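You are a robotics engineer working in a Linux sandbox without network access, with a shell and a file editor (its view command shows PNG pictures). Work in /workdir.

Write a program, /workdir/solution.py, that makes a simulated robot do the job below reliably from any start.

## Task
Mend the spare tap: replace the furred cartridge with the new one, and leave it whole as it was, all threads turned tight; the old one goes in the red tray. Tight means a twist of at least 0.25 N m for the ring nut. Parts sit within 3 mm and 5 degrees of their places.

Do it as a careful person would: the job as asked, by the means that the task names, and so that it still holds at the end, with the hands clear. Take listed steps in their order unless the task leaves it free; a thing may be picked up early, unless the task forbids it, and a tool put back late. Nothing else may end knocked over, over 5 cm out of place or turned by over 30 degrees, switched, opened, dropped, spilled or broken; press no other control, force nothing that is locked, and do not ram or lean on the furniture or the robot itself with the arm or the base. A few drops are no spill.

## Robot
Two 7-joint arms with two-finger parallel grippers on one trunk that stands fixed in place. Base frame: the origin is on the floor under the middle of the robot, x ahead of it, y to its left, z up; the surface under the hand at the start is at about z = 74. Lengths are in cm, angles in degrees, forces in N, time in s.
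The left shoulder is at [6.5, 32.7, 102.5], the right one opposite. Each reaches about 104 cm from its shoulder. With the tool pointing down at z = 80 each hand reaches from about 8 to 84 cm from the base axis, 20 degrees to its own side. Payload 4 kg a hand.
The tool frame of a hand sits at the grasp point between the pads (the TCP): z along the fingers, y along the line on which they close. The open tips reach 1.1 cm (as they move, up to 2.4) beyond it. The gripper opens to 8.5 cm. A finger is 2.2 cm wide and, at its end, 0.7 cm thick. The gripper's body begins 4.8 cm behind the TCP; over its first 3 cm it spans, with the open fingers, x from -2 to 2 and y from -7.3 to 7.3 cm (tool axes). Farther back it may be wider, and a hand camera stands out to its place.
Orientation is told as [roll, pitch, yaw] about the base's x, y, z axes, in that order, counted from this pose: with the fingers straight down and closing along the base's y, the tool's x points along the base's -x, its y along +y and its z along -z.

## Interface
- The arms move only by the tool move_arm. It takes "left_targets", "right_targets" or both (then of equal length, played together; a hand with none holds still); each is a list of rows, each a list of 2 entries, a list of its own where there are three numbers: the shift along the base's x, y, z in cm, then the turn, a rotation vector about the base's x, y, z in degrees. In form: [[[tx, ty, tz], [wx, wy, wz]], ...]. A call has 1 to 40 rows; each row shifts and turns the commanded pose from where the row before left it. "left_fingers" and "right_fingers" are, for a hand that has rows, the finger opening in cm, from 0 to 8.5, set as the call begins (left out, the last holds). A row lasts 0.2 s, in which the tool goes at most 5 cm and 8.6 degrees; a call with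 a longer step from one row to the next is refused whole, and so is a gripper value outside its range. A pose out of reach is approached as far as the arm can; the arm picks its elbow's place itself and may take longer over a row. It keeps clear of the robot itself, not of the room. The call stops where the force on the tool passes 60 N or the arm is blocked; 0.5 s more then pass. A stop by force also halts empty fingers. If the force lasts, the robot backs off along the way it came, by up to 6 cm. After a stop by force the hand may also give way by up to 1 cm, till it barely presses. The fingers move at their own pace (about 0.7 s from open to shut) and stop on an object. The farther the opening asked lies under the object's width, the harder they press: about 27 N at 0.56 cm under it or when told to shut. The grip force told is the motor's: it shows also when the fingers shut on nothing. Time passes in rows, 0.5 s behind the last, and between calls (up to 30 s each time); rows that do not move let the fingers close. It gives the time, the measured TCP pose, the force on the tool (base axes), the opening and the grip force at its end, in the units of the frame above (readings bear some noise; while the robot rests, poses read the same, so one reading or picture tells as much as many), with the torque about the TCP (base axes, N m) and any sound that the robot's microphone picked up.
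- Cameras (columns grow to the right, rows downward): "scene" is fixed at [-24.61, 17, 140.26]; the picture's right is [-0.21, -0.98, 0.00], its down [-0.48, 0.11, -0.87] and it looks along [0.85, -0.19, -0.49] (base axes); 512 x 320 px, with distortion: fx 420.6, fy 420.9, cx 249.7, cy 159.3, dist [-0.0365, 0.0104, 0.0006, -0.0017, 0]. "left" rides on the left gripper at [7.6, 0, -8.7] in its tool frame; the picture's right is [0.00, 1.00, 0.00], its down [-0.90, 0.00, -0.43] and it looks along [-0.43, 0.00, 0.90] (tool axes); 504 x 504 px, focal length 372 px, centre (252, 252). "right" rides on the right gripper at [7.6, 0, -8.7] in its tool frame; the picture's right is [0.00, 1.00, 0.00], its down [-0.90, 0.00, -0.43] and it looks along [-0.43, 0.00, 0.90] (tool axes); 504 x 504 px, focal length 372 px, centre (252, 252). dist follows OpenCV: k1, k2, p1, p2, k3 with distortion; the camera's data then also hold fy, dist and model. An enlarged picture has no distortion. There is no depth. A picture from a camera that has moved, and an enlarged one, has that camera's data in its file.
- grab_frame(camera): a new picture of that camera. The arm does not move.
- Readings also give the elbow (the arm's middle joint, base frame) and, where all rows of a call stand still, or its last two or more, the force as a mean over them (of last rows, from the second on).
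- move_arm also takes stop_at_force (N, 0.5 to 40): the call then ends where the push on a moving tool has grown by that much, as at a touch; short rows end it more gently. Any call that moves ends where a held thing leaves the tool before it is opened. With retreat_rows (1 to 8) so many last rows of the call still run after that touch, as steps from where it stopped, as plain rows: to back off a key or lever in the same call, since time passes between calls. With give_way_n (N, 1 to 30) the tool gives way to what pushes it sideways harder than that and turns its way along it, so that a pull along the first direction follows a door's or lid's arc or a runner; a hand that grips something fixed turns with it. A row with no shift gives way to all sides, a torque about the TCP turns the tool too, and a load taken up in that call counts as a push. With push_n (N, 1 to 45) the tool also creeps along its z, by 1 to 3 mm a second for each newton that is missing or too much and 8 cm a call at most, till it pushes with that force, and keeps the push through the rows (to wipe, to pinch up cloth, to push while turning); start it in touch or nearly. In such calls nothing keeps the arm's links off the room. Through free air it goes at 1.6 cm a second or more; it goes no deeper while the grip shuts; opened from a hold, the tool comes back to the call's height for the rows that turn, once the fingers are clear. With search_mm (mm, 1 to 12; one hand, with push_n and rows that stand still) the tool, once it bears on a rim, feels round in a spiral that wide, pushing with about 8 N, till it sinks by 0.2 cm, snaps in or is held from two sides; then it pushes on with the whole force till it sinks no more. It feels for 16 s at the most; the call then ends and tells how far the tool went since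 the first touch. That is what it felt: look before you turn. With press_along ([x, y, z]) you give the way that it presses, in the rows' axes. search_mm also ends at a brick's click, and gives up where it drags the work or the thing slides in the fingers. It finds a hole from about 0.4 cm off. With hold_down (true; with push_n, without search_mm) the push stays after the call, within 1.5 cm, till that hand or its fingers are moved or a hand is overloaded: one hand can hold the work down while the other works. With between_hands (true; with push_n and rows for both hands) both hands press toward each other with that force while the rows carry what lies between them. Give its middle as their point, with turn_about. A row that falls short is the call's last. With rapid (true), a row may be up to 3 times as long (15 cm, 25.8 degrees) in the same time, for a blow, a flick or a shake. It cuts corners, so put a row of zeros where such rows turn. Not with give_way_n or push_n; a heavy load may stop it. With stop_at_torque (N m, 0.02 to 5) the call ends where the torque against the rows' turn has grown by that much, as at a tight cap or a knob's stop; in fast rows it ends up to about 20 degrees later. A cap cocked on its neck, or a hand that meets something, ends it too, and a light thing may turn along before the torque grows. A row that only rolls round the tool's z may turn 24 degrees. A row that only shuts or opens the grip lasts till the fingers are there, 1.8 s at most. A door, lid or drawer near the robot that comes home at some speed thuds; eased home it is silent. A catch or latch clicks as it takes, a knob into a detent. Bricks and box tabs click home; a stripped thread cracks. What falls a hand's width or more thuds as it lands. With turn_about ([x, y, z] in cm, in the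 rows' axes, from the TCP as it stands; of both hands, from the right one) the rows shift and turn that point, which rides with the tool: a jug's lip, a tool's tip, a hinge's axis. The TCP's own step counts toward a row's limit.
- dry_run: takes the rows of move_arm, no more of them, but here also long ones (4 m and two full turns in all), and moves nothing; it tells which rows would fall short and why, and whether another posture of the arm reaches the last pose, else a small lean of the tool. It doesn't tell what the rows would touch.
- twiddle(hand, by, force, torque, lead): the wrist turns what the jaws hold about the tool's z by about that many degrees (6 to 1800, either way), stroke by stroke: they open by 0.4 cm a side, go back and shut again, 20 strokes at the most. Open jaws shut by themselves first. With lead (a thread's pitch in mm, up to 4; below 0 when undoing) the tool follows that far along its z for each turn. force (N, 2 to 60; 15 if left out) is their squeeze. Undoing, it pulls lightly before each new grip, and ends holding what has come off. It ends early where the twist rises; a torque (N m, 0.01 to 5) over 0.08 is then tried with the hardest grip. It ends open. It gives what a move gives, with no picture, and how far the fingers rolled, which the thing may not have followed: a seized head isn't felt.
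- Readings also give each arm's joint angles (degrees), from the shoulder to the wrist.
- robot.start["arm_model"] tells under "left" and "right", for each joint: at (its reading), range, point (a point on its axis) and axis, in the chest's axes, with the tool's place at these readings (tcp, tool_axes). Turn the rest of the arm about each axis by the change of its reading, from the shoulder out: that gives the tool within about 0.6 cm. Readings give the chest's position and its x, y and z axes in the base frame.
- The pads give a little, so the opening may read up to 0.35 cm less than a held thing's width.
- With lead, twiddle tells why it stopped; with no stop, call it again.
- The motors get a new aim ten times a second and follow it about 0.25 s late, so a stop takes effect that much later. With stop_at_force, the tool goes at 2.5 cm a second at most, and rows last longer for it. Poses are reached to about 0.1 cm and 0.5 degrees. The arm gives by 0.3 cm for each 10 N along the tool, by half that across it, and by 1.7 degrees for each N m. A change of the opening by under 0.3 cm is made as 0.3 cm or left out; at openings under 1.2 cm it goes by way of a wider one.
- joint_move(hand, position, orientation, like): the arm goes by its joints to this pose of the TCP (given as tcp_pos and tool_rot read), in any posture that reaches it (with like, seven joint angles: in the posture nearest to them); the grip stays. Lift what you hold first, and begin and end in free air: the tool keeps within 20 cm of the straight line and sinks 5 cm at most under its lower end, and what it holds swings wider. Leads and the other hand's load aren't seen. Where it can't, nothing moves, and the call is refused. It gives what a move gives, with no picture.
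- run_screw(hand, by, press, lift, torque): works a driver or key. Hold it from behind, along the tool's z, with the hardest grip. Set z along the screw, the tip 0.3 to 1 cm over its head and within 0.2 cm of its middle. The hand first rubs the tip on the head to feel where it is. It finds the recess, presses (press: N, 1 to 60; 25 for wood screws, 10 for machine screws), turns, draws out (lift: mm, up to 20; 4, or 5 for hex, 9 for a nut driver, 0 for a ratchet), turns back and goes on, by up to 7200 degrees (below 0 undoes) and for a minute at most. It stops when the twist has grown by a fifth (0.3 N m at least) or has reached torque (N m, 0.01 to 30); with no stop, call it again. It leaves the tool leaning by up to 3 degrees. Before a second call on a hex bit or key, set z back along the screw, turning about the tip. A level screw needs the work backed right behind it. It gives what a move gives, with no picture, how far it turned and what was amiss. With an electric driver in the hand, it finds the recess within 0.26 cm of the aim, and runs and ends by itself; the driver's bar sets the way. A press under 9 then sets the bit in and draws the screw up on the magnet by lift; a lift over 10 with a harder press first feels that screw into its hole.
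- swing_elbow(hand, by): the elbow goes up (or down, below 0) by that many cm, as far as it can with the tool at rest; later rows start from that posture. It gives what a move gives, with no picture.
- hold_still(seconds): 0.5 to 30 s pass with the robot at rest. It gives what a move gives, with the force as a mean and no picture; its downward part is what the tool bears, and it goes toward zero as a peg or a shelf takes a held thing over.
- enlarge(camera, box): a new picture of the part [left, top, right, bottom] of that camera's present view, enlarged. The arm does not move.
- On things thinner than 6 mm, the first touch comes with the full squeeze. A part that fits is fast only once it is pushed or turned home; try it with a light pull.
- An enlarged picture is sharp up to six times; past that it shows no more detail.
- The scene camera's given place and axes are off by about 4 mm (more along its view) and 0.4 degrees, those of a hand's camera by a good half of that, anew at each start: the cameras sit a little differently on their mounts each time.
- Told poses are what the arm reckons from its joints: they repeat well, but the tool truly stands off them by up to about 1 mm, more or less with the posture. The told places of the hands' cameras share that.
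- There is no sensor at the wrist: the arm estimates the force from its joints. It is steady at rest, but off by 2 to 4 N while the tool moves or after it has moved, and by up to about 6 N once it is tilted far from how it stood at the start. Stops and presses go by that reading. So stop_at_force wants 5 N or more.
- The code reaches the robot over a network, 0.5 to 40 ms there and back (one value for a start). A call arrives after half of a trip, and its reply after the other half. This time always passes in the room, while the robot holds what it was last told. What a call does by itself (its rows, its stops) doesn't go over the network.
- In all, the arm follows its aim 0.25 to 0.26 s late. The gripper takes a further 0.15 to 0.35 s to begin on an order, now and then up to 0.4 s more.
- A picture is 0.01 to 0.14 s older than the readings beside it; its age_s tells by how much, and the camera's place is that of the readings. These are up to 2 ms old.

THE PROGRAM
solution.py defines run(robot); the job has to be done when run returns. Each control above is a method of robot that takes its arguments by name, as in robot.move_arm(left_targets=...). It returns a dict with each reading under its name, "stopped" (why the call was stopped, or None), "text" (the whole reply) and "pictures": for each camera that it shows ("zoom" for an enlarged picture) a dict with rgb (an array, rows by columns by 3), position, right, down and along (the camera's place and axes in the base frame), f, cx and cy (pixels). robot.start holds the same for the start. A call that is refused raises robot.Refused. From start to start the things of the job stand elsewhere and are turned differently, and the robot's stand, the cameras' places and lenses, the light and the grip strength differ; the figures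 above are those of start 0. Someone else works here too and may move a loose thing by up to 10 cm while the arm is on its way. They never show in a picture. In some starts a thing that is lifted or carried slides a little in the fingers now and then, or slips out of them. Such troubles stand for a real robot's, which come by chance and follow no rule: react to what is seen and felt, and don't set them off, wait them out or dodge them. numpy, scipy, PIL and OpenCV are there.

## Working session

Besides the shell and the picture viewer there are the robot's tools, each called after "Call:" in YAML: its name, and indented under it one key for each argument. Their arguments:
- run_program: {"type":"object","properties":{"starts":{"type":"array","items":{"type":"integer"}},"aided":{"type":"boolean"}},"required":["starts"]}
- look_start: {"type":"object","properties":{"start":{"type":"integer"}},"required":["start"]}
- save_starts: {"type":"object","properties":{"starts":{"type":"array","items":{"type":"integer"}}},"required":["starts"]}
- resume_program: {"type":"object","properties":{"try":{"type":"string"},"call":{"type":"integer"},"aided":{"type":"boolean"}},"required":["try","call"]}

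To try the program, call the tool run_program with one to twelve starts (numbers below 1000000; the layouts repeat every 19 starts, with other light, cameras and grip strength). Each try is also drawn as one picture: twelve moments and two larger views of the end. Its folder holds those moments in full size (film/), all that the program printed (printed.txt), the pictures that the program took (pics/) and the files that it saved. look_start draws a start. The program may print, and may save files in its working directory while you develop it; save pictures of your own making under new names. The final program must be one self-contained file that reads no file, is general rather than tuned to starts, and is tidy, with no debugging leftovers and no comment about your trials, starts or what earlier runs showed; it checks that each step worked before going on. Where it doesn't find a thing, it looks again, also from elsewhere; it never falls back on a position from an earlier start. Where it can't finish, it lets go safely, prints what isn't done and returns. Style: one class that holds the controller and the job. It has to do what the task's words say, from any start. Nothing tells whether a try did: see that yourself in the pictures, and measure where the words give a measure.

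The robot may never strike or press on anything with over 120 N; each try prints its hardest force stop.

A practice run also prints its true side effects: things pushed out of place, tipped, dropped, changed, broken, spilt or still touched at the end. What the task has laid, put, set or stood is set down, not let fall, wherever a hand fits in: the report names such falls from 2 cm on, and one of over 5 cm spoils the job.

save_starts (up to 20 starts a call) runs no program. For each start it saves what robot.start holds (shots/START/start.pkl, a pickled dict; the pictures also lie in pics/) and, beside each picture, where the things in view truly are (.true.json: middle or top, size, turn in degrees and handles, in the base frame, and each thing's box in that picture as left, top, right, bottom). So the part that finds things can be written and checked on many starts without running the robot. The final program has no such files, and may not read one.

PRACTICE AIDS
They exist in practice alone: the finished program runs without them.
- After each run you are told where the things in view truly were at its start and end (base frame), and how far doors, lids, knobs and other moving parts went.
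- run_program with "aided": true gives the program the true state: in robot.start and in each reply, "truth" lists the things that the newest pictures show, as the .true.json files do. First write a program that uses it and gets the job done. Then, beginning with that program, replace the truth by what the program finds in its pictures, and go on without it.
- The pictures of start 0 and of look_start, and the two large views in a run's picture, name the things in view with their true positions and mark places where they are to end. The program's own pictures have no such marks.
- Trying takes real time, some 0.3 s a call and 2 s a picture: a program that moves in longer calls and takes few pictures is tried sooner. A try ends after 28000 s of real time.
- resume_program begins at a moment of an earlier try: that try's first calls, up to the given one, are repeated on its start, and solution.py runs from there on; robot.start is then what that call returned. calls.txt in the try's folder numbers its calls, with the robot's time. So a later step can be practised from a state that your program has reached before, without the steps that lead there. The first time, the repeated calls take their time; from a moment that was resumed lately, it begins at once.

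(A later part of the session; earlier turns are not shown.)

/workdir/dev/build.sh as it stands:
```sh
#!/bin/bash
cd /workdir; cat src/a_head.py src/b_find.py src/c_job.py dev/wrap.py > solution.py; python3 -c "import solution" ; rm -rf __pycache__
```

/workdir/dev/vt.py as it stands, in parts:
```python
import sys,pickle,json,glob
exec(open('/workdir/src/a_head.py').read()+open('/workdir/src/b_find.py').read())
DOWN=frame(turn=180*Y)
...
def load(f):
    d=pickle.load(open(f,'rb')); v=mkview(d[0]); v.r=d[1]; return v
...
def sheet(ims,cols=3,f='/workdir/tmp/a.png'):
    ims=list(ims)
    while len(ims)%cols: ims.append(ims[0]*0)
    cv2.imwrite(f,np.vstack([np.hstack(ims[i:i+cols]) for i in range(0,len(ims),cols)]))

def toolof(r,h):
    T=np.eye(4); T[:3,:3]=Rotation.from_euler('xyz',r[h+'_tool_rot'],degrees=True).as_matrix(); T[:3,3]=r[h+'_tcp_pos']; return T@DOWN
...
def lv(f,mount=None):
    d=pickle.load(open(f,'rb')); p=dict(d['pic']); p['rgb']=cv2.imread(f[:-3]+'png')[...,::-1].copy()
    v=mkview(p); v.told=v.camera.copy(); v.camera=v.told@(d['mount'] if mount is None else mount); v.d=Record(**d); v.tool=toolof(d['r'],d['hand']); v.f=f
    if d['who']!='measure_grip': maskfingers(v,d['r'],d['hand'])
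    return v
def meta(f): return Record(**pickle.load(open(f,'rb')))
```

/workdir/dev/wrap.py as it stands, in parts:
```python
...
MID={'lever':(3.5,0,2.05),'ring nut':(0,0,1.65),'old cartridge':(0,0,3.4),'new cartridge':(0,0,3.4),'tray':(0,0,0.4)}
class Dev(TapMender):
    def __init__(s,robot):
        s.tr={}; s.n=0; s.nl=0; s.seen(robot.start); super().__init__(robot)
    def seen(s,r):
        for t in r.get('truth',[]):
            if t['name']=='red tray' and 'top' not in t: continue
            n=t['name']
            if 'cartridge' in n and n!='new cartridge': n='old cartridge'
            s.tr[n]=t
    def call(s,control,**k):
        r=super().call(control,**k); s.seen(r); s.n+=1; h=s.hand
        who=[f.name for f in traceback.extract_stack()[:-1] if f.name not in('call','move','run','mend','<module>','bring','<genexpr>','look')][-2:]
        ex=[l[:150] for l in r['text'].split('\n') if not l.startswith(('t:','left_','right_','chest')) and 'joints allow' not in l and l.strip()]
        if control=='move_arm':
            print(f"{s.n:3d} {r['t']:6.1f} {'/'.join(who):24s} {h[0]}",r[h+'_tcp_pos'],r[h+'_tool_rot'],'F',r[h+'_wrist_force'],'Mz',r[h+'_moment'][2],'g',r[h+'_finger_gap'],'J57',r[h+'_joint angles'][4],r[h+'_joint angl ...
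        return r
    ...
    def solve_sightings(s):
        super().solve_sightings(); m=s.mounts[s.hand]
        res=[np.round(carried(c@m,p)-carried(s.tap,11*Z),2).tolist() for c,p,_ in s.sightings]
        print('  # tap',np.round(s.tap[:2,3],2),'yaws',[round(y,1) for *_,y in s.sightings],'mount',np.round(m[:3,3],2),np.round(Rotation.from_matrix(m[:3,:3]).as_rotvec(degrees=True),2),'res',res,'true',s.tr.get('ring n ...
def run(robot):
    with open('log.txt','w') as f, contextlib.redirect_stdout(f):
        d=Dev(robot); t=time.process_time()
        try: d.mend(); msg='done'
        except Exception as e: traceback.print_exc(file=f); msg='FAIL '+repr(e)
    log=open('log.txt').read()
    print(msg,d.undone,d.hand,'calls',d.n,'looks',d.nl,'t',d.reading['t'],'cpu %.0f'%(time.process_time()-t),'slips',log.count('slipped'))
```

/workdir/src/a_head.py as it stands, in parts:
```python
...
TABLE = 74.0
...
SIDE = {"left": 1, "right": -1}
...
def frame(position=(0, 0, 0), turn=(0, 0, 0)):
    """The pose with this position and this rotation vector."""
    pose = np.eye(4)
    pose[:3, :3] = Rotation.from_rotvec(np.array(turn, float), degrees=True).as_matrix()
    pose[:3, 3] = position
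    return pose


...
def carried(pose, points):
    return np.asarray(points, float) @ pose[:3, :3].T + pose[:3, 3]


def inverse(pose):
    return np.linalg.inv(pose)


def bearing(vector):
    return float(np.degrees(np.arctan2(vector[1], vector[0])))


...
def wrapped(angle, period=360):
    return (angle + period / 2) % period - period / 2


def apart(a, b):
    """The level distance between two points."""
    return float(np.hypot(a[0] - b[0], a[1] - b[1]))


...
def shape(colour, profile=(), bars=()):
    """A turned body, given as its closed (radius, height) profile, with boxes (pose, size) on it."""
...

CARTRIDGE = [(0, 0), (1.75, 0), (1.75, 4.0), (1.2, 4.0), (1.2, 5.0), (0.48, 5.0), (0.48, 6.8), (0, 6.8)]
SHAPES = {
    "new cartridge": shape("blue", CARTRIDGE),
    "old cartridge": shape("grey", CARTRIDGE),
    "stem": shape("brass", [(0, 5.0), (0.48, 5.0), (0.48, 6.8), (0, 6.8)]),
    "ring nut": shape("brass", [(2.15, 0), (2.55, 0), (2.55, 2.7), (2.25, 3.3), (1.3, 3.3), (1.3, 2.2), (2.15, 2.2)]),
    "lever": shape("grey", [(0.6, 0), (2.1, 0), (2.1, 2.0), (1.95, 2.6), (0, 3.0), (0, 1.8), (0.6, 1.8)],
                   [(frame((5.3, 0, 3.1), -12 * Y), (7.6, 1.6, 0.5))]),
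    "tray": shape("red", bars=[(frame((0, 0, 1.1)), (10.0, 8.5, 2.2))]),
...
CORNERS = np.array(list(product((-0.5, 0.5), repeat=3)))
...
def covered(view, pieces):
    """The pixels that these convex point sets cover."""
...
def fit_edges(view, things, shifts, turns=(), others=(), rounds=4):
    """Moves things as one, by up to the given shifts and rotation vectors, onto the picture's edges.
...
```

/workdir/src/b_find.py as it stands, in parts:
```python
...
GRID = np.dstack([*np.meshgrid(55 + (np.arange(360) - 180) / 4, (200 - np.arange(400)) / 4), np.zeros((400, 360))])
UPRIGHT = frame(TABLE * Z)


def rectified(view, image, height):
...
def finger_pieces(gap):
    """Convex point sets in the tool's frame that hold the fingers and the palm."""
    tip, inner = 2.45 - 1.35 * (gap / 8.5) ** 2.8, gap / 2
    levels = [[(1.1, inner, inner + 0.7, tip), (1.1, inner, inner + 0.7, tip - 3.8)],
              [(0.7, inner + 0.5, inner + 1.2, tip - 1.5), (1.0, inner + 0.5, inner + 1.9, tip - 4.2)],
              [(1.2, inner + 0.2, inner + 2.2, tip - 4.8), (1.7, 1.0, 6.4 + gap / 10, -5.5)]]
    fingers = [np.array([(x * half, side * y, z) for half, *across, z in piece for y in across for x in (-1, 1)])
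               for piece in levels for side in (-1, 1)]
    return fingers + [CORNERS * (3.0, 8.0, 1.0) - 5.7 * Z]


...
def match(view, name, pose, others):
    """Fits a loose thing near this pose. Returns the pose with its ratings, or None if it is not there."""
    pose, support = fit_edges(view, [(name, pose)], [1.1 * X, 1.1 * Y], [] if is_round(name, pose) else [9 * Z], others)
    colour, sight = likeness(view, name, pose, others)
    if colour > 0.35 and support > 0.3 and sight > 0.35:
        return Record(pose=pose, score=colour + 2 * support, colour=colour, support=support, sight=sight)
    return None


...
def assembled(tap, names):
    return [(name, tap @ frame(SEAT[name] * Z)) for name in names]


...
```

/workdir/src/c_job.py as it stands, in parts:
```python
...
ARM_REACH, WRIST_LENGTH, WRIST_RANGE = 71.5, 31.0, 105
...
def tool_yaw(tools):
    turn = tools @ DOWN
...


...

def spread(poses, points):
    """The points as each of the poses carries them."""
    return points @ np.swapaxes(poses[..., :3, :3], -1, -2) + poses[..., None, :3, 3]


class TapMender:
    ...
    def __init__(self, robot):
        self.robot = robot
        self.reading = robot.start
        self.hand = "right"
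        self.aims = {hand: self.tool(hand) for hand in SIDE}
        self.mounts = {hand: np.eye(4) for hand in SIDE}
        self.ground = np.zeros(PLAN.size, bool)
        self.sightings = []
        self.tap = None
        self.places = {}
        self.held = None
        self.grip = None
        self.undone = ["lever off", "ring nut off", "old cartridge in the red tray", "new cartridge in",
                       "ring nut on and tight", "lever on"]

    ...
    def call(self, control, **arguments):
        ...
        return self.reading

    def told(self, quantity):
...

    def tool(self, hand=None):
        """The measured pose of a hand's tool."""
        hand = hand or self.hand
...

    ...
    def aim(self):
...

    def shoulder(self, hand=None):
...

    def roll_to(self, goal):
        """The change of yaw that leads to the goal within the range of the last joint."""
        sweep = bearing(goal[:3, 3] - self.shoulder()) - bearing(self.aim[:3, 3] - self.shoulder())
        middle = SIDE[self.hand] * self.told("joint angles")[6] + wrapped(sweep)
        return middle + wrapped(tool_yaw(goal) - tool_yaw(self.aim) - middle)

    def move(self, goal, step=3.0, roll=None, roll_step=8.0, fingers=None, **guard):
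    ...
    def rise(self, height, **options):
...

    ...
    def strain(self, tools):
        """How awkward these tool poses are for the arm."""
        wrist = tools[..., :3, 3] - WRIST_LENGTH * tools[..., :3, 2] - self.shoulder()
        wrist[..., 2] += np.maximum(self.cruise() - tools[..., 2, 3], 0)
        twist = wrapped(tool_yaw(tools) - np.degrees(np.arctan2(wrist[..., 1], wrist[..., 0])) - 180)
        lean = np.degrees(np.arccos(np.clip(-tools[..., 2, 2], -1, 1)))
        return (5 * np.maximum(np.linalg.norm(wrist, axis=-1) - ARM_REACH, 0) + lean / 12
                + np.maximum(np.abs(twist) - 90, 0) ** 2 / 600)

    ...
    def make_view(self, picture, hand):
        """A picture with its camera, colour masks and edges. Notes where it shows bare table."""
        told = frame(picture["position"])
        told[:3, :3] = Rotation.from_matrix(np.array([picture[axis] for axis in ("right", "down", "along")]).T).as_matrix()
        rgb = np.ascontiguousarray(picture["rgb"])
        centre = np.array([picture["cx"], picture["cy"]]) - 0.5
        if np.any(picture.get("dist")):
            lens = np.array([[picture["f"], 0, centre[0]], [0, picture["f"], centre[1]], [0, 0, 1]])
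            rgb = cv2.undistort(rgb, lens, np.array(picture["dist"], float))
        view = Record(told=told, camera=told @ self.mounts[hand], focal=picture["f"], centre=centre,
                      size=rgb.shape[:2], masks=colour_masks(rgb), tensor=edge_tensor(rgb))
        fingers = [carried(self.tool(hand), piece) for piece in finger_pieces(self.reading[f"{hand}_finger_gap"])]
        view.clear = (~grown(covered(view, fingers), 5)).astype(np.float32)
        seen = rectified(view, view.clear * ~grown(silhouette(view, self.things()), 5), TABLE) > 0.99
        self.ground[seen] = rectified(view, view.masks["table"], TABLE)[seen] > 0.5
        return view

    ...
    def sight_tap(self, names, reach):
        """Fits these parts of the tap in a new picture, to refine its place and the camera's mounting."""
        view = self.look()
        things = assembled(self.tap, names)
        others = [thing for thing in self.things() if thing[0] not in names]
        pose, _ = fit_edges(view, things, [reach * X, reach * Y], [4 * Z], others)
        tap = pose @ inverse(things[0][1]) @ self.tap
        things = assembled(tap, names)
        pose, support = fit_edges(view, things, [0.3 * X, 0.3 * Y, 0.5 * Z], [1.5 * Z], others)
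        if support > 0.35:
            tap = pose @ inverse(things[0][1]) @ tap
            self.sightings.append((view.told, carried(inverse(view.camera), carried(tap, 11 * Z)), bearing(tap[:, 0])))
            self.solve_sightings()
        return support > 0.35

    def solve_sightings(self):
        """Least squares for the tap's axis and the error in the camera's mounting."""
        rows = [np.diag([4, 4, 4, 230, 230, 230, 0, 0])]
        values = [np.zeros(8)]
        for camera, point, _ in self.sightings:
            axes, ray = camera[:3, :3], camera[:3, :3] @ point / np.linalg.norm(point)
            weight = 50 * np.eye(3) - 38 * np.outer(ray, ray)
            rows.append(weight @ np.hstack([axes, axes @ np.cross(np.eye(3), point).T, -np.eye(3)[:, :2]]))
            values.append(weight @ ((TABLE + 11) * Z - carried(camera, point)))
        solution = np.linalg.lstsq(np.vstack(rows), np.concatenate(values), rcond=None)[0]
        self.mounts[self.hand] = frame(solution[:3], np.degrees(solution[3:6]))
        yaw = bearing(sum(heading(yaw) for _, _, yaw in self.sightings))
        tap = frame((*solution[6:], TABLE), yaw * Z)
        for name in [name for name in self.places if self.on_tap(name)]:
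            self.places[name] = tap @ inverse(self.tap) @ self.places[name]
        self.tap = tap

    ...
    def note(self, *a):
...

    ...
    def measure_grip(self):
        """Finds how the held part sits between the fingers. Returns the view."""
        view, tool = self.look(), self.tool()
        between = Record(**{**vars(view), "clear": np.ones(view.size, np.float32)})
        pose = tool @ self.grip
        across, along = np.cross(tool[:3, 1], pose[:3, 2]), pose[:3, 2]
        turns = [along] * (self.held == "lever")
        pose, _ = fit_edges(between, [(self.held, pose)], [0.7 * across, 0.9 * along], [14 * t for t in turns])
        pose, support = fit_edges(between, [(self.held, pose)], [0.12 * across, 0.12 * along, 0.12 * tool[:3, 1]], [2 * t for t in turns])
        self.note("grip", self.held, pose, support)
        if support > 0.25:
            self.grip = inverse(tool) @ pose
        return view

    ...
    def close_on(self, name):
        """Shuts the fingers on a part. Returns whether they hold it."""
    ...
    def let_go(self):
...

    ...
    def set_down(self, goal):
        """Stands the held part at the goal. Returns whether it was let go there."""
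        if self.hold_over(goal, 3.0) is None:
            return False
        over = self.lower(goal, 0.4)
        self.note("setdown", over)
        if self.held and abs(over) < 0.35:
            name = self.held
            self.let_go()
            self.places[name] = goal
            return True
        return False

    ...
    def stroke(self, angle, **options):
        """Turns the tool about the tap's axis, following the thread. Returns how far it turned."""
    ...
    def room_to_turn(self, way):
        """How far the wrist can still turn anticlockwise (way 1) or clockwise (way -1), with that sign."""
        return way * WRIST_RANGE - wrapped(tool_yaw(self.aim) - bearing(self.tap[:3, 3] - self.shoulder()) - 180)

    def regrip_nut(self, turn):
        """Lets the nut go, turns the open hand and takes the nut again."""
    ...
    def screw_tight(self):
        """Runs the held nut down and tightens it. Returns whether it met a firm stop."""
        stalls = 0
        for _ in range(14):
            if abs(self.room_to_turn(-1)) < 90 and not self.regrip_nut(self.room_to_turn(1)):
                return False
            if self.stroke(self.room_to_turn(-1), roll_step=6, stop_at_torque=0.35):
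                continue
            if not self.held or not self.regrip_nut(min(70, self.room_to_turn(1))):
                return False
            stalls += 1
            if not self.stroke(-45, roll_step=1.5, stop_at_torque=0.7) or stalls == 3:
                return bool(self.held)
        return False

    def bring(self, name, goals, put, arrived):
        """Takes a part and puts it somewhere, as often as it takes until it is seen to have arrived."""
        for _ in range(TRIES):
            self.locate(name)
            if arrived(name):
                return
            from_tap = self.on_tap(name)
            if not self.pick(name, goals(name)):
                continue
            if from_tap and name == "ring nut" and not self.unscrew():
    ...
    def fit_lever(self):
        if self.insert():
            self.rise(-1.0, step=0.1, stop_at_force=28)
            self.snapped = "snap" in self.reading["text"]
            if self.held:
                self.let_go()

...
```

```bash
cd /workdir && cat > tmp/off.py <<'E'
exec(open('/workdir/dev/vt.py').read())
for run in ['020_start5','021_start1','021_start9','021_start11','021_start3']:
    A=[];b=[];rots=[]
    fs=sorted(glob.glob(f'runs/{run}/v*.pkl')); h=meta(fs[-1]).hand
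    for f in fs:
        d=meta(f)
        if d.hand!=h: continue
        T=toolof(d.r,h); p=d.pic
        A.append(np.hstack([np.eye(3),T[:3,:3]])); b.append(np.array(p['position'])-T[:3,3])
        C=np.array([p['right'],p['down'],p['along']]).T
        rots.append(Rotation.from_matrix(T[:3,:3].T@C))
    A=np.vstack(A); b=np.concatenate(b)
    x=np.linalg.lstsq(np.vstack([A,[0,0,1e-2,0,0,0]]),np.append(b,0),rcond=None)[0]
    r=(A@x-b).reshape(-1,3)
    R=Rotation.concatenate(rots); dev=(R*R.mean().inv()).as_rotvec(degrees=True)
    print(run,h,'base',np.round(x[:3],3),'tool',np.round(x[3:],3),'res sd',np.round(r.std(0),3),np.round(abs(r).max(0),3),'rot sd',np.round(dev.std(0),3),np.round(R.mean().as_rotvec(degrees=True),2))
print(p)
for i in range(19):
    s=pickle.load(open(f'/workdir/shots/{i}/start.pkl','rb'))
    print(i,*[np.round(carried(inverse(toolof(s,h)),s['pictures'][h]['position']),2) for h in SIDE], s['pictures']['left']['f'], s['pictures']['right']['f'],s['pictures']['left']['rgb'].shape, s['pictures']['left'].get('dist'),s['chest position'] if 'chest position' in s else '')
E
python3 tmp/off.py
```

```text
020_start5 left base [-0.07 -0.04  0.07] tool [ 7.57 -0.   -8.69] res sd [0.02 0.01 0.02] [0.04 0.03 0.05] rot sd [0.05 0.04 0.03] [-19.93 -20.    88.43]
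021_start1 left base [-0.04  0.09  0.02] tool [ 7.57 -0.   -8.75] res sd [0.01 0.02 0.02] [0.04 0.05 0.06] rot sd [0.04 0.06 0.03] [-20.02 -19.93  88.33]
021_start9 right base [-0.12 -0.    0.37] tool [ 7.57  0.   -8.27] res sd [0.01 0.01 0.01] [0.03 0.03 0.03] rot sd [0.03 0.03 0.03] [-19.99 -19.98  88.37]
021_start11 right base [-0.04 -0.08 -0.56] tool [ 7.57 -0.   -9.22] res sd [0.02 0.02 0.02] [0.06 0.05 0.04] rot sd [0.07 0.08 0.03] [-19.94 -19.94  88.34]
021_start3 left base [-0.09 -0.02  0.72] tool [ 7.57 -0.   -8.04] res sd [0.02 0.01 0.02] [0.03 0.04 0.04] rot sd [0.04 0.05 0.04] [-19.97 -19.96  88.35]
{'position': array([ 58.04,  10.48, 116.88]), 'right': array([-1., -0.,  0.]), 'down': array([-0.  ,  0.9 ,  0.43]), 'along': array([-0.  ,  0.43, -0.9 ]), 'f': 372.1, 'cx': 252.0, 'cy': 252.0, 'age_s': 0.086}
0 [ 7.5   0.06 -8.76] [ 7.48  0.07 -8.64] 372.1 372.1 (504, 504, 3) None [0.0, 0.01, 102.49]
1 [ 7.6   0.11 -8.74] [ 7.57  0.13 -8.64] 372.1 372.1 (504, 504, 3) None [0.0, 0.01, 102.49]
2 [ 7.67  0.03 -8.74] [ 7.65  0.07 -8.66] 372.1 372.1 (504, 504, 3) None [0.01, -0.01, 102.48]
3 [ 7.67 -0.04 -8.74] [ 7.67  0.01 -8.63] 372.1 372.1 (504, 504, 3) None [-0.0, 0.01, 102.49]
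4 [ 7.6  -0.08 -8.77] [ 7.68 -0.08 -8.62] 372.1 372.1 (504, 504, 3) None [-0.0, -0.02, 102.46]
5 [ 7.63 -0.03 -8.74] [ 7.65  0.   -8.64] 372.1 372.1 (504, 504, 3) None [-0.01, 0.0, 102.5]
6 [ 7.47  0.   -8.73] [ 7.46 -0.04 -8.65] 372.1 372.1 (504, 504, 3) None [-0.01, 0.0, 102.49]
7 [ 7.53  0.06 -8.74] [ 7.52  0.08 -8.66] 372.1 372.1 (504, 504, 3) None [-0.01, -0.0, 102.47]
8 [ 7.65 -0.07 -8.77] [ 7.69 -0.01 -8.63] 372.1 372.1 (504, 504, 3) None [0.0, -0.01, 102.47]
9 [ 7.65  0.01 -8.78] [ 7.68  0.01 -8.64] 372.1 372.1 (504, 504, 3) None [-0.01, 0.01, 102.48]
10 [ 7.47  0.04 -8.77] [ 7.46  0.02 -8.6 ] 372.1 372.1 (504, 504, 3) None [0.01, 0.0, 102.47]
11 [ 7.59 -0.07 -8.74] [ 7.6  -0.1  -8.68] 372.1 372.1 (504, 504, 3) None [-0.01, -0.03, 102.47]
12 [ 7.6  -0.05 -8.76] [ 7.65 -0.04 -8.64] 372.1 372.1 (504, 504, 3) None [0.01, 0.01, 102.48]
13 [ 7.61 -0.09 -8.73] [ 7.62 -0.09 -8.66] 372.1 372.1 (504, 504, 3) None [-0.01, -0.0, 102.49]
14 [ 7.63 -0.04 -8.75] [ 7.64 -0.07 -8.64] 372.1 372.1 (504, 504, 3) None [-0.01, 0.0, 102.45]
15 [ 7.55 -0.1  -8.75] [ 7.57 -0.12 -8.63] 372.1 372.1 (504, 504, 3) None [-0.0, 0.0, 102.48]
16 [ 7.51 -0.08 -8.77] [ 7.53 -0.13 -8.66] 372.1 372.1 (504, 504, 3) None [-0.0, 0.0, 102.49]
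17 [ 7.47  0.   -8.75] [ 7.48 -0.08 -8.64] 372.1 372.1 (504, 504, 3) None [0.0, -0.0, 102.47]
18 [ 7.57  0.06 -8.75] [ 7.53  0.07 -8.64] 372.1 372.1 (504, 504, 3) None [-0.02, -0.0, 102.47]
```

```bash
cd /workdir && ls runs/018_start2 runs/021_start3 | head -40; cat runs/018_start2/printed.txt | tail -5; cat > tmp/t1.py <<'E'
exec(open('/workdir/dev/vt.py').read())
ims=[]
for run in ['020_start5','021_start1','021_start9']:
    fs=[f for f in sorted(glob.glob(f'runs/{run}/v*.pkl')) if meta(f).held=='lever']
    for f in fs[:1]+fs[-1:]:
        ims.append(cv2.imread(f[:-3]+'png'))
sheet(ims,3)
E
python3 tmp/t1.py
```

```text
runs/018_start2:
calls.txt
film
film.png
log.txt
pics
printed.txt
solution.py
v0.pkl
v0.png
v1.pkl
v1.png

runs/021_start3:
calls.txt
film
film.png
log.txt
pics
printed.txt
solution.py
v01.pkl
v01.png
v02.pkl
v02.png
v03.pkl
v03.png
v04.pkl
v04.png
v05.pkl
v05.png
v06.pkl
v06.png
v07.pkl
v07.png
v08.pkl
v08.png
v09.pkl
v09.png
v10.pkl
```

View /workdir/tmp/a.png

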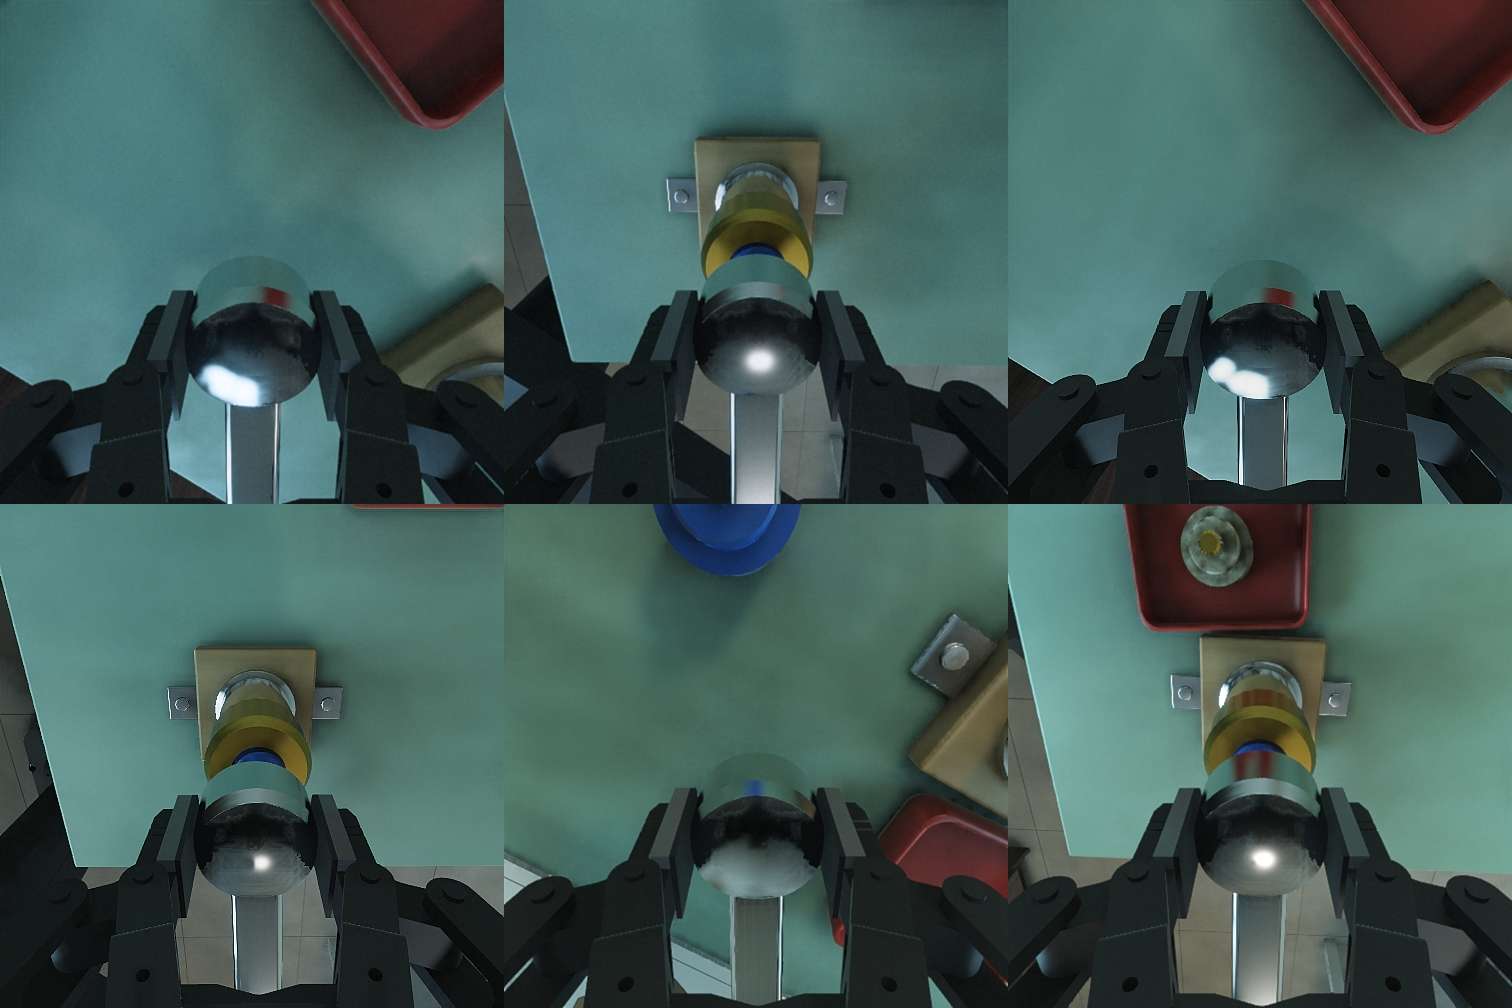

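```bash
cd /workdir && cat > tmp/tune.py <<'E'
exec(open('/workdir/dev/vt.py').read())
import time
data={n:[] for n in ['lever','ring nut','new cartridge']}
for run in ['020_start5','021_start1','021_start9','021_start11']:
    for f in sorted(glob.glob(f'runs/{run}/v*.pkl'))[5:]:
        v=lv(f); d=v.d
        if d.who=='measure_grip':
            n=d.held; pose=v.tool@d.grip
            v.clear[485:]=0
        elif d.who=='pick':
            n=min(['lever','ring nut','new cartridge'],key=lambda n:apart(d.places[n][:3,3],v.tool[:3,3])); pose=d.places[n]
        elif d.who=='locate':
            c=[n for n in ['lever','ring nut','new cartridge'] if n in d.places and apart(d.places[n][:3,3],v.tool[:3,3])<1]
            if not c: continue
            n=c[0]; pose=d.places[n]
            if n=='ring nut' and 'lever' in c: continue
            if apart(pose[:3,3],d.tap[:3,3])<1 and n!='lever' and apart(d.places['ring nut'][:3,3],d.tap[:3,3])>1 and n=='ring nut': continue
        else: continue
        if n=='old cartridge': n='new cartridge'
        others=[(k,p) for k,p in d.places.items() if k!=n and k!='tray']+assembled(d.tap,['body'])
        pose,s=fit_edges(v,[(n,pose)],[.6*X,.6*Y,.6*Z],[5*Z]*(n=='lever'),others)
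        if s>0.45: data[n].append([v,pose,others])
print({n:len(x) for n,x in data.items()})
def mk(n,p):
    if n=='lever': return shape('grey',[(0.6,0),(p[0],0),(p[0],p[1]),(p[2],p[3]),(0,3.0),(0,1.8),(0.6,1.8)],[(frame((p[4],0,p[5]),-p[6]*10*Y),(p[7],p[8],p[9]))])
    if n=='ring nut': return shape('brass',[(2.15,0),(p[0],0),(p[0],p[1]),(p[2],p[3]),(p[4],p[3]),(p[4],p[5]),(2.15,p[5])])
    return shape('blue',[(0,0),(p[0],0),(p[0],p[1]),(p[2],p[1]),(p[2],p[3]),(p[4],p[3]),(p[4],p[5]),(0,p[5])])
P={'lever':[2.1,2.0,1.95,2.6,5.3,3.1,1.2,7.6,1.6,0.5],'ring nut':[2.55,2.7,2.25,3.3,1.3,2.2],'new cartridge':[1.75,4.0,1.2,5.0,.48,6.8]}
def score(n,p):
    SHAPES[n]=mk(n,p)
    return np.mean([fit_edges(v,[(n,pose)],[.1*X,.1*Y,.12*Z],[1.2*Z]*(n=='lever'),o,rounds=2)[1] for v,pose,o in data[n][::2 if n=='lever' else 1]])
for n in P:
    p=list(P[n]); best=score(n,p); print(n,'start',round(best,3))
    for i in range(len(p)):
        sc=[score(n,p[:i]+[p[i]+dl]+p[i+1:]) if dl else best for dl in (-.16,-.08,-.04,0,.04,.08,.16)]
        print(i,p[i],np.round(sc,3).tolist(),flush=True)
    SHAPES[n]=mk(n,p)
E
time python3 tmp/tune.py
```

```text
{'lever': 39, 'ring nut': 32, 'new cartridge': 25}
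lever start 0.694
0 2.1 [0.612, 0.658, 0.684, 0.694, 0.688, 0.672, 0.588]
1 2.0 [0.69, 0.694, 0.695, 0.694, 0.69, 0.685, 0.672]
2 1.95 [0.586, 0.641, 0.677, 0.694, 0.69, 0.668, 0.622]
3 2.6 [0.654, 0.667, 0.677, 0.694, 0.697, 0.699, 0.691]
4 5.3 [0.696, 0.696, 0.694, 0.694, 0.692, 0.691, 0.682]
5 3.1 [0.701, 0.703, 0.697, 0.694, 0.677, 0.671, 0.672]
6 1.2 [0.678, 0.671, 0.683, 0.694, 0.694, 0.695, 0.696]
7 7.6 [0.684, 0.691, 0.692, 0.694, 0.696, 0.695, 0.693]
8 1.6 [0.694, 0.699, 0.695, 0.694, 0.692, 0.687, 0.672]
9 0.5 [0.704, 0.698, 0.697, 0.694, 0.681, 0.675, 0.668]
ring nut start 0.732
0 2.55 [0.612, 0.696, 0.723, 0.732, 0.722, 0.691, 0.545]
1 2.7 [0.723, 0.732, 0.732, 0.732, 0.728, 0.723, 0.707]
2 2.25 [0.604, 0.672, 0.714, 0.732, 0.726, 0.699, 0.633]
3 3.3 [0.714, 0.728, 0.731, 0.732, 0.727, 0.72, 0.699]
4 1.3 [0.667, 0.718, 0.731, 0.732, 0.714, 0.67, 0.605]
5 2.2 [0.73, 0.73, 0.73, 0.732, 0.732, 0.732, 0.732]
new cartridge start 0.661
0 1.75 [0.501, 0.612, 0.649, 0.661, 0.648, 0.616, 0.506]
1 4.0 [0.617, 0.641, 0.652, 0.661, 0.666, 0.667, 0.659]
2 1.2 [0.607, 0.631, 0.637, 0.661, 0.655, 0.61, 0.552]
3 5.0 [0.638, 0.654, 0.66, 0.661, 0.659, 0.652, 0.64]
4 0.48 [0.574, 0.608, 0.635, 0.661, 0.651, 0.604, 0.518]
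5 6.8 [0.655, 0.665, 0.666, 0.661, 0.654, 0.644, 0.624]
real	1m23.034s
user	2m15.230s
sys	0m2.948s
```

```bash
cd /workdir && cat runs/021_start{1,9,11}/log.txt runs/020_start5/log.txt | grep -E '# (find|track)' | awk '{n=$2" "$3" "$4; print n, $(NF-4), $(NF-2), $NF}' | sort | awk '{k=$1" "$2; a[k]=a[k]" | "$(NF-2)" "$(NF-1)" "$NF} END{for(k in a) print k, a[k]}' | cut -c1-330; python3 - <<'E'
import pickle
s=pickle.load(open('/workdir/shots/0/start.pkl','rb'))
for h in ['left','right']:
    m=s['arm_model'][h]
    print(h,type(m), {k:(v if k!='joints' else '') for k,v in m.items()} if isinstance(m,dict) else '')
    for j in m['joints']: print(j)
E
for r in 1 9 11; do grep -oE 'J57 [-0-9.]+ [-0-9.]+ E \[.*\]' runs/021_start$r/log.txt | sed 's/\].*//' | tr -d '[,' | awk '{if(NR==1){a=b=$2;c=d=$6;e=f=$7} if($2<a)a=$2; if($2>b)b=$2; if($6<c)c=$6; if($6>d)d=$6; if($7<e)e=$7; if($7>f)f=$7} END{print "J5",a,b,"Ey",c,d,"Ez",e,f}'; done
```

```text
find old  | 0.70 0.62 1.00 | 0.98 0.66 1.00 | 0.99 0.68 1.00 | 1.00 0.69 1.00
track lever  | 0.53 0.66 0.93 | 0.53 0.69 0.89 | 0.58 0.66 0.94 | 0.67 0.69 0.99 | 0.69 0.68 0.91 | 0.69 0.68 1.00 | 0.70 0.68 1.00 | 0.73 0.66 1.00
find lever  | 0.67 0.63 1.00 | 0.74 0.60 1.00 | 0.75 0.62 1.00 | 0.80 0.63 1.00 | 0.80 0.67 1.00 | 0.81 0.61 1.00 | 0.84 0.63 1.00 | 0.89 0.66 1.00
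track new  | 0.89 0.73 1.00 | 0.93 0.61 1.00 | 0.93 0.64 1.00 | 0.93 0.66 1.00 | 0.93 0.66 1.00 | 0.94 0.62 1.00 | 0.94 0.66 1.00 | 0.94 0.70 1.00
find new  | 0.87 0.71 1.00 | 0.88 0.68 1.00 | 0.88 0.76 1.00 | 0.92 0.71 1.00
find ring  | 0.60 0.75 1.00 | 0.60 0.76 1.00 | 0.60 0.76 1.00 | 0.60 0.77 1.00 | 0.60 0.77 1.00 | 0.61 0.78 1.00 | 0.62 0.80 1.00 | 0.63 0.79 1.00
find tray  | 0.67 0.42 0.99 | 0.69 0.65 0.83 | 0.78 0.64 0.84 | 0.82 0.67 0.83 | 0.85 0.68 0.86 | 0.86 0.63 0.65 | 0.86 0.65 0.38 | 0.87 0.65 0.89 | 0.92 0.65 0.92
track ring  | 0.59 0.70 1.00 | 0.66 0.71 1.00 | 0.70 0.63 1.00 | 0.73 0.73 1.00 | 0.74 0.70 1.00 | 0.75 0.65 1.00 | 0.80 0.66 1.00 | 0.82 0.49 1.00
left <class 'dict'> {'at': [122.11, -29.79, 73.09, 93.19, 28.56, 95.44, 131.56], 'range': [[-175.0, 175.0], [-126.0, 126.0], [-175.0, 175.0], [2.0, 145.0], [-175.0, 175.0], [-117.0, 117.0], [-175.0, 175.0]], 'point': [[6.0, 33.0, -12.84], [6.46, 32.71, 0.0], [12.55, 41.23, 18.26], [17.67, 49.73, 36.82], [31.0, 33.86, 39.12], [37.98, 25.96, 40.14], [37.99, 25.94, 23.39]], 'axis': [[0.0, 0.0, -1.0], [0.8471, -0.5315, 0.0], [0.264, 0.4208, 0.8679], [0.6877, 0.5488, -0.4753], [0.6605, -0.7447, 0.0959], [0.7481, 0.6636, 0.0007], [0.0013, -0.0004, -1.0]], 'slides': [False, False, False, False, False, False, False], 'tcp': [38.01, 25.94, 9.19], 'tool_axes': [[-1.0, -0.0003, -0.0013], [-0.0003, 1.0, -0.0004], [0.0013, -0.0004, -1.0]]}
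J5 -60.7 59.6 Ey -30 57 Ez 116 144
J5 -54.3 69.8 Ey -60 34 Ez 118 144
J5 -58.1 69.4 Ey -60 38 Ez 118 144Traceback (most recent call last):
  File "<stdin>", line 6, in <module>
KeyError: 'joints'
```

```bash
cd /workdir && python3 - <<'E'
import re
def sub(f,a,b,n=1):
    s=open(f).read(); assert s.count(a)>=1,(f,a); open(f,'w').write(s.replace(a,b) if n==0 else s.replace(a,b,n))
A,B,C='src/a_head.py','src/b_find.py','src/c_job.py'
sub(A,"(1.75, 4.0), (1.2, 4.0), (1.2, 5.0), (0.48, 5.0), (0.48, 6.8), (0, 6.8)]","(1.75, 4.03), (1.2, 4.03), (1.2, 5.0), (0.48, 5.0), (0.48, 6.76), (0, 6.76)]")
sub(A,"(0.48, 5.0), (0.48, 6.8), (0, 6.8)]","(0.48, 5.0), (0.48, 6.76), (0, 6.76)]")
sub(A,"(1.95, 2.6), (0, 3.0)","(1.96, 2.66), (0, 3.0)")
sub(A,"(frame((5.3, 0, 3.1), -12 * Y), (7.6, 1.6, 0.5))","(frame((5.3, 0, 3.05), -12 * Y), (7.6, 1.55, 0.4))")
sub(B,"if colour > 0.35 and support > 0.3 and sight > 0.35:","if colour > 0.4 and support > 0.38 and sight > 0.35:")
sub(C,"""        self.mounts = {hand: np.eye(4) for hand in SIDE}
""","""        self.told_mounts = {hand: inverse(self.tool(hand)) @ camera_pose(robot.start["pictures"][hand]) for hand in SIDE}
        self.mounts = dict(self.told_mounts)
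""")
sub(C,"""def spread(poses, points):""","""def camera_pose(picture):
    pose = frame(picture["position"])
    pose[:3, :3] = Rotation.from_matrix(np.array([picture[axis] for axis in ("right", "down", "along")]).T).as_matrix()
    return pose


def spread(poses, points):""")
sub(C,"""        told = frame(picture["position"])
        told[:3, :3] = Rotation.from_matrix(np.array([picture[axis] for axis in ("right", "down", "along")]).T).as_matrix()
        rgb""","""        rgb""")
sub(C,"Record(told=told, camera=told @ self.mounts[hand], focal","Record(camera=self.tool(hand) @ self.mounts[hand], focal")
sub(C,"self.sightings.append((view.told, carried(inverse(view.camera), carried(tap, 11 * Z)), bearing(tap[:, 0])))",
"""point = carried(inverse(view.camera), carried(tap, 11 * Z))
            self.sightings.append((self.tool() @ self.told_mounts[self.hand], point, bearing(tap[:, 0])))""")
sub(C,"np.diag([4, 4, 4, 230","np.diag([4, 4, 2, 230")
sub(C,"self.mounts[self.hand] = frame(solution[:3], np.degrees(solution[3:6]))","self.mounts[self.hand] = self.told_mounts[self.hand] @ frame(solution[:3], np.degrees(solution[3:6]))")
sub(C,"""        pose, support = fit_edges(view, things, [0.3 * X, 0.3 * Y, 0.5 * Z], [1.5 * Z], others)
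""","""        pose, support = fit_edges(view, things, [0.3 * X, 0.3 * Y, 1.1 * view.camera[:3, 2]], [1.5 * Z], others, rounds=5)
""")
sub(C,"""        sweep = bearing(goal[:3, 3] - self.shoulder()) - bearing(self.aim[:3, 3] - self.shoulder())
        middle = SIDE[self.hand] * self.told("joint angles")[6] + wrapped(sweep)
        return middle + wrapped(tool_yaw(goal) - tool_yaw(self.aim) - middle)
""","""        sweep = bearing(goal[:3, 3] - self.shoulder()) - bearing(self.aim[:3, 3] - self.shoulder())
        return wrapped(sweep) + self.twist(goal) - self.twist(self.aim)
""")
sub(C,"""    def roll_to(self, goal):""","""    def twist(self, tools):
        \"\"\"How far these tool poses are turned from the middle of the wrist's range.\"\"\"
        out = tools[..., :3, 3] - self.shoulder()
        return wrapped(tool_yaw(tools) - np.degrees(np.arctan2(out[..., 1], out[..., 0])) - 180)

    def roll_to(self, goal):""")
sub(C,"""        twist = wrapped(tool_yaw(tools) - np.degrees(np.arctan2(wrist[..., 1], wrist[..., 0])) - 180)
""","")
sub(C,"np.maximum(np.abs(twist) - 90, 0)","np.maximum(np.abs(self.twist(tools)) - 90, 0)")
sub(C,"return way * WRIST_RANGE - wrapped(tool_yaw(self.aim) - bearing(self.tap[:3, 3] - self.shoulder()) - 180)","return way * WRIST_RANGE - self.twist(self.aim)")
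sub(C,"if self.held and abs(over) < 0.35:","if self.held and abs(over) < 0.6:")
sub(C,"self.rise(-1.0, step=0.1, stop_at_force=28)","self.rise(-1.8, step=0.1, stop_at_force=26)")
sub(C,'''        between = Record(**{**vars(view), "clear": np.ones(view.size, np.float32)})
''','''        between = Record(**{**vars(view), "clear": 1 - covered(view, [carried(tool, PALM)]).astype(np.float32)})
''')
sub(B,"return fingers + [CORNERS * (3.0, 8.0, 1.0) - 5.7 * Z]","return fingers + [PALM]")
sub(B,"UPRIGHT = frame(TABLE * Z)\n","UPRIGHT = frame(TABLE * Z)\nPALM = CORNERS * (3.0, 8.0, 1.0) - 5.7 * Z\n")
sub(C,'''        stalls = 0
        for _ in range(14):
            if abs(self.room_to_turn(-1)) < 90 and not self.regrip_nut(self.room_to_turn(1)):
                return False
            if self.stroke(self.room_to_turn(-1), roll_step=6, stop_at_torque=0.35):
                continue
            if not self.held or not self.regrip_nut(min(70, self.room_to_turn(1))):
                return False
            stalls += 1
            if not self.stroke(-45, roll_step=1.5, stop_at_torque=0.7) or stalls == 3:
                return bool(self.held)
        return False
''','''        for _ in range(14):
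            if abs(self.room_to_turn(-1)) < 90 and not self.regrip_nut(self.room_to_turn(1)):
                return False
            if self.stroke(self.room_to_turn(-1), roll_step=6, stop_at_torque=0.35):
                continue
            if not self.held or not self.regrip_nut(min(70, self.room_to_turn(1))):
                return False
            self.stroke(-30, roll_step=1.5, stop_at_torque=0.7)
            if self.held and self.proves_tight():
                return True
        return False

    def proves_tight(self):
        """Twists the held nut on by a little and measures at rest whether it resists."""
        self.stroke(-4, roll_step=1)
        loaded = self.call("hold_still", seconds=0.5)[f"{self.hand}_moment"][2]
        self.let_go()
        twist = loaded - self.call("hold_still", seconds=0.5)[f"{self.hand}_moment"][2]
        self.note("prove", loaded, twist)
        return twist > 0.45 or not self.close_on("ring nut")
''')
sub('dev/wrap.py',"m=s.mounts[s.hand]\n","m=inverse(s.told_mounts[s.hand])@s.mounts[s.hand]\n")
sub('dev/wrap.py',"'slips',log.count('slipped'))","'slips',log.count('slipped'),'E',np.min(s_E,0).round().tolist(),np.max(s_E,0).round().tolist(),'inserts',log.count('# insert'),[l.split()[2:] for l in log.split('\\n') if '# prove' in l])")
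sub('dev/wrap.py',"        if control=='move_arm':\n","        s_E.append(r[h+'_elbow'])\n        if control=='move_arm':\n")
sub('dev/wrap.py',"class Dev(","s_E=[]\nclass Dev(")
sub('dev/wrap.py',"        d=Dev(robot); t=","        s_E.clear(); d=Dev(robot); t=")
sub('dev/vt.py',"v.camera=v.told@(d['mount'] if mount is None else mount); v.d=Record(**d); v.tool=toolof(d['r'],d['hand']); v.f=f","v.d=Record(**d); v.tool=toolof(d['r'],d['hand']); v.f=f; v.camera=(v.tool if np.linalg.norm(d['mount'][:3,3])>5 else v.told)@d['mount']")
E
bash dev/build.sh
```

```text
(no output)
```

Call:
run_program:
  starts: [19,23,27,31]
  aided: true

```text
start 19: the program ran to its end; ended at 263 s after 194 calls; force stops 0; side effects: none; picture: runs/022_start19/film.png
truly, at the start (base frame, cm): new cartridge middle [57.6, 15.6, 77.4], turned -46.0 degrees; ring nut middle [47.4, 3.6, 83.3], turned -45.0 degrees; tap lever middle [45.0, 1.1, 87.4], turned -45.0 degrees; red tray top [65.8, 7.8, 74.4], turned -45.0 degrees; blue caramel jar middle [62.3, -16.2, 76.2], turned -45.0 degrees; red jam jar middle [69.4, -9.1, 76.2], turned -45.0 degrees; brown carton left bottom flap middle [69.9, -28.4, 74.8], turned to 0.0 degrees (shut 90.0, open 0.0)
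truly, at the end (base frame, cm): new cartridge middle [47.4, 3.7, 83.8], turned -46.0 degrees; ring nut middle [47.4, 15.6, 75.6], turned 135.0 degrees; tap lever middle [50.7, -8.0, 76.0], turned -91.0 degrees; furred cartridge middle [65.9, 7.8, 77.8], turned -43.0 degrees; red tray top [65.8, 7.8, 74.4], turned -45.0 degrees; red tray middle [65.8, 7.8, 75.1], turned -45.0 degrees; mixer tap leaflet middle [77.3, 21.1, 87.3], turned -46.0 degrees; red jam jar middle [69.4, -9.1, 76.2], turned -45.0 degrees; blue caramel jar middle [62.3, -16.2, 76.2], turned -45.0 degrees
truly, parts that move: brown carton left bottom flap turns from 90 (shut) to 0 (open) degrees: 0 at the start, 0 to 0 on the way, 0 at the end; brown carton left wall turns from 90 (shut) to 0 (open) degrees: 2 at the start, 2 to 2 on the way, 2 at the end; brown carton left top flap turns from 90 (shut) to 0 (open) degrees: 0 at the start, 0 to 0 on the way, 0 at the end; brown carton front bottom flap turns from 90 (shut) to 0 (open) degrees: 0 at the start, 0 to 0 on the way, 0 at the end; brown carton front top flap turns from 90 (shut) to 0 (open) degrees: 0 at the start, 0 to 0 on the way, 0 at the end; brown carton back bottom flap turns from 90 (shut) to 0 (open) degrees: 0 at the start, 0 to 0 on the way, 0 at the end; brown carton back wall turns from 90 (shut) to 0 (open) degrees: 178 at the start, 178 to 178 on the way, 178 at the end
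FAIL RuntimeError('the ring nut could not be brought to its place') ['ring nut on and tight', 'lever on'] left calls 194 looks 38 t 262.7 cpu 15 slips 0 E [-3.0, -34.0, 123.0] [42.0, 34.0, 144.0] inserts 1 []

start 23: the program ran to its end; ended at 480 s after 288 calls; force stops 0; side effects: none; picture: runs/022_start23/film.png
truly, at the start (base frame, cm): new cartridge middle [48.8, -8.4, 77.4], turned -16.0 degrees; ring nut middle [41.0, 1.1, 83.3], turned 0.0 degrees; tap lever middle [41.0, -2.4, 87.4], turned 0.0 degrees; red tray top [50.1, 8.3, 74.4], turned 122.0 degrees; mixer tap leaflet middle [49.4, 35.5, 87.3], turned 2.0 degrees; red tray middle [50.1, 8.3, 75.1], turned 122.0 degrees; red jam jar middle [65.5, 7.6, 76.2], turned 0.0 degrees; blue caramel jar middle [65.5, -2.4, 76.2], turned 0.0 degrees
truly, at the end (base frame, cm): ring nut middle [41.0, 1.1, 83.3], turned 129.0 degrees; tap lever middle [41.0, -2.4, 87.4], turned 0.0 degrees; furred cartridge middle [50.2, 8.3, 77.8], turned 0.0 degrees; red tray top [50.1, 8.3, 74.4], turned 122.0 degrees; striped tea towel middle [-1.0, 49.8, 100.8], its own corners [[15.8, 50.8, 88.7], [-15.7, 50.6, 87.4], [-17.0, 49.2, 89.9], [14.0, 48.7, 88.7]], 6% lying open; mixer tap leaflet middle [49.4, 35.5, 87.3], turned 2.0 degrees
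truly, parts that move: brown carton left wall turns from 90 (shut) to 0 (open) degrees: 2 at the start, 2 to 2 on the way, 2 at the end; brown carton left bottom flap turns from 90 (shut) to 0 (open) degrees: 0 at the start, 0 to 0 on the way, 0 at the end; brown carton left top flap turns from 90 (shut) to 0 (open) degrees: 0 at the start, 0 to 0 on the way, 0 at the end; brown carton front bottom flap turns from 90 (shut) to 0 (open) degrees: 0 at the start, 0 to 0 on the way, 0 at the end; brown carton front top flap turns from 90 (shut) to 0 (open) degrees: 0 at the start, 0 to 0 on the way, 0 at the end; brown carton back bottom flap turns from 90 (shut) to 0 (open) degrees: 0 at the start, 0 to 0 on the way, 0 at the end; brown carton back wall turns from 90 (shut) to 0 (open) degrees: 178 at the start, 178 to 178 on the way, 178 at the end; brown carton back top flap turns from 90 (shut) to 0 (open) degrees: 0 at the start, 0 to 0 on the way, 0 at the end
done [] left calls 288 looks 34 t 480.4 cpu 17 slips 0 E [-3.0, -34.0, 116.0] [41.0, 31.0, 144.0] inserts 3 [['-0.06', '-0.04'], ['-0.19', '0.0'], ['-0.29', '-0.06'], ['0.45', '0.62']]

start 27: the program ran to its end; ended at 420 s after 253 calls; force stops 0; side effects: none; picture: runs/022_start27/film.png
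truly, at the start (base frame, cm): new cartridge middle [42.0, -9.2, 77.4], turned -30.0 degrees; ring nut middle [43.9, 0.1, 83.3], turned -45.0 degrees; tap lever middle [41.4, -2.4, 87.4], turned -45.0 degrees; red tray top [62.3, 4.3, 74.4], turned -45.0 degrees; blue caramel jar middle [58.8, -19.7, 76.2], turned -45.0 degrees; red jam jar middle [65.8, -12.7, 76.2], turned -45.0 degrees; red tray middle [62.3, 4.3, 75.1], turned -45.0 degrees; mixer tap leaflet middle [75.6, 21.6, 87.3], turned -47.0 degrees; brown carton left bottom flap middle [66.4, -31.9, 74.8], turned to 0.0 degrees (shut 90.0, open 0.0)
truly, at the end (base frame, cm): ring nut middle [43.9, 0.1, 83.3], turned 88.0 degrees; tap lever middle [41.5, -2.4, 87.4], turned -45.0 degrees; furred cartridge middle [62.6, 4.3, 77.8], turned -44.0 degrees; red tray top [62.3, 4.3, 74.4], turned -45.0 degrees; striped tea towel middle [48.7, 64.2, 100.8], its own corners [[61.2, 53.0, 88.7], [38.8, 75.1, 87.4], [36.9, 75.1, 89.9], [58.5, 52.8, 88.7]], 6% lying open
truly, parts that move: brown carton left bottom flap turns from 90 (shut) to 0 (open) degrees: 0 at the start, 0 to 0 on the way, 0 at the end; brown carton left wall turns from 90 (shut) to 0 (open) degrees: 2 at the start, 2 to 2 on the way, 2 at the end; brown carton left top flap turns from 90 (shut) to 0 (open) degrees: 0 at the start, 0 to 0 on the way, 0 at the end; brown carton front bottom flap turns from 90 (shut) to 0 (open) degrees: 0 at the start, 0 to 0 on the way, 0 at the end; brown carton front top flap turns from 90 (shut) to 0 (open) degrees: 0 at the start, 0 to 0 on the way, 0 at the end; brown carton back wall turns from 90 (shut) to 0 (open) degrees: 178 at the start, 178 to 178 on the way, 178 at the end; brown carton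 back top flap turns from 90 (shut) to 0 (open) degrees: 0 at the start, 0 to 0 on the way, 0 at the end
done [] left calls 253 looks 31 t 419.8 cpu 15 slips 0 E [-3.0, -36.0, 117.0] [42.0, 30.0, 144.0] inserts 3 [['0.55', '0.45']]

start 31: the program ran to its end; ended at 435 s after 272 calls; force stops 0; side effects: none; picture: runs/022_start31/film.png
truly, at the start (base frame, cm): new cartridge middle [62.0, 14.1, 77.4], turned 159.0 degrees; ring nut middle [47.4, 3.6, 83.3], turned -45.0 degrees; tap lever middle [45.0, 1.1, 87.4], turned -45.0 degrees; red tray top [60.0, 0.1, 74.4], turned -150.0 degrees; blue caramel jar middle [62.3, -16.2, 76.2], turned -45.0 degrees; red tray middle [60.0, 0.1, 75.1], turned -150.0 degrees
truly, at the end (base frame, cm): ring nut middle [47.4, 3.6, 83.3], turned 81.0 degrees; tap lever middle [45.0, 1.1, 87.5], turned -45.0 degrees; furred cartridge middle [60.1, 0.0, 77.8], turned -43.0 degrees; red tray top [60.0, 0.1, 74.4], turned -150.0 degrees; striped tea towel middle [52.2, 67.7, 100.8], its own corners [[64.8, 56.5, 88.7], [42.3, 78.7, 87.4], [40.5, 78.6, 89.9], [62.0, 56.4, 88.7]], 6% lying open
truly, parts that move: brown carton left wall turns from 90 (shut) to 0 (open) degrees: 2 at the start, 2 to 2 on the way, 2 at the end; brown carton left bottom flap turns from 90 (shut) to 0 (open) degrees: 0 at the start, 0 to 0 on the way, 0 at the end; brown carton left top flap turns from 90 (shut) to 0 (open) degrees: 0 at the start, 0 to 0 on the way, 0 at the end; brown carton front bottom flap turns from 90 (shut) to 0 (open) degrees: 0 at the start, 0 to 0 on the way, 0 at the end; brown carton front top flap turns from 90 (shut) to 0 (open) degrees: 0 at the start, 0 to 0 on the way, 0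 at the end; brown carton back bottom flap turns from 90 (shut) to 0 (open) degrees: 0 at the start, 0 to 0 on the way, 0 at the end; brown carton back wall turns from 90 (shut) to 0 (open) degrees: 178 at the start, 178 to 178 on the way, 178 at the end
done [] left calls 272 looks 34 t 434.5 cpu 14 slips 0 E [-3.0, -35.0, 118.0] [44.0, 35.0, 144.0] inserts 3 [['0.22', '0.04'], ['0.75', '0.63']]
```

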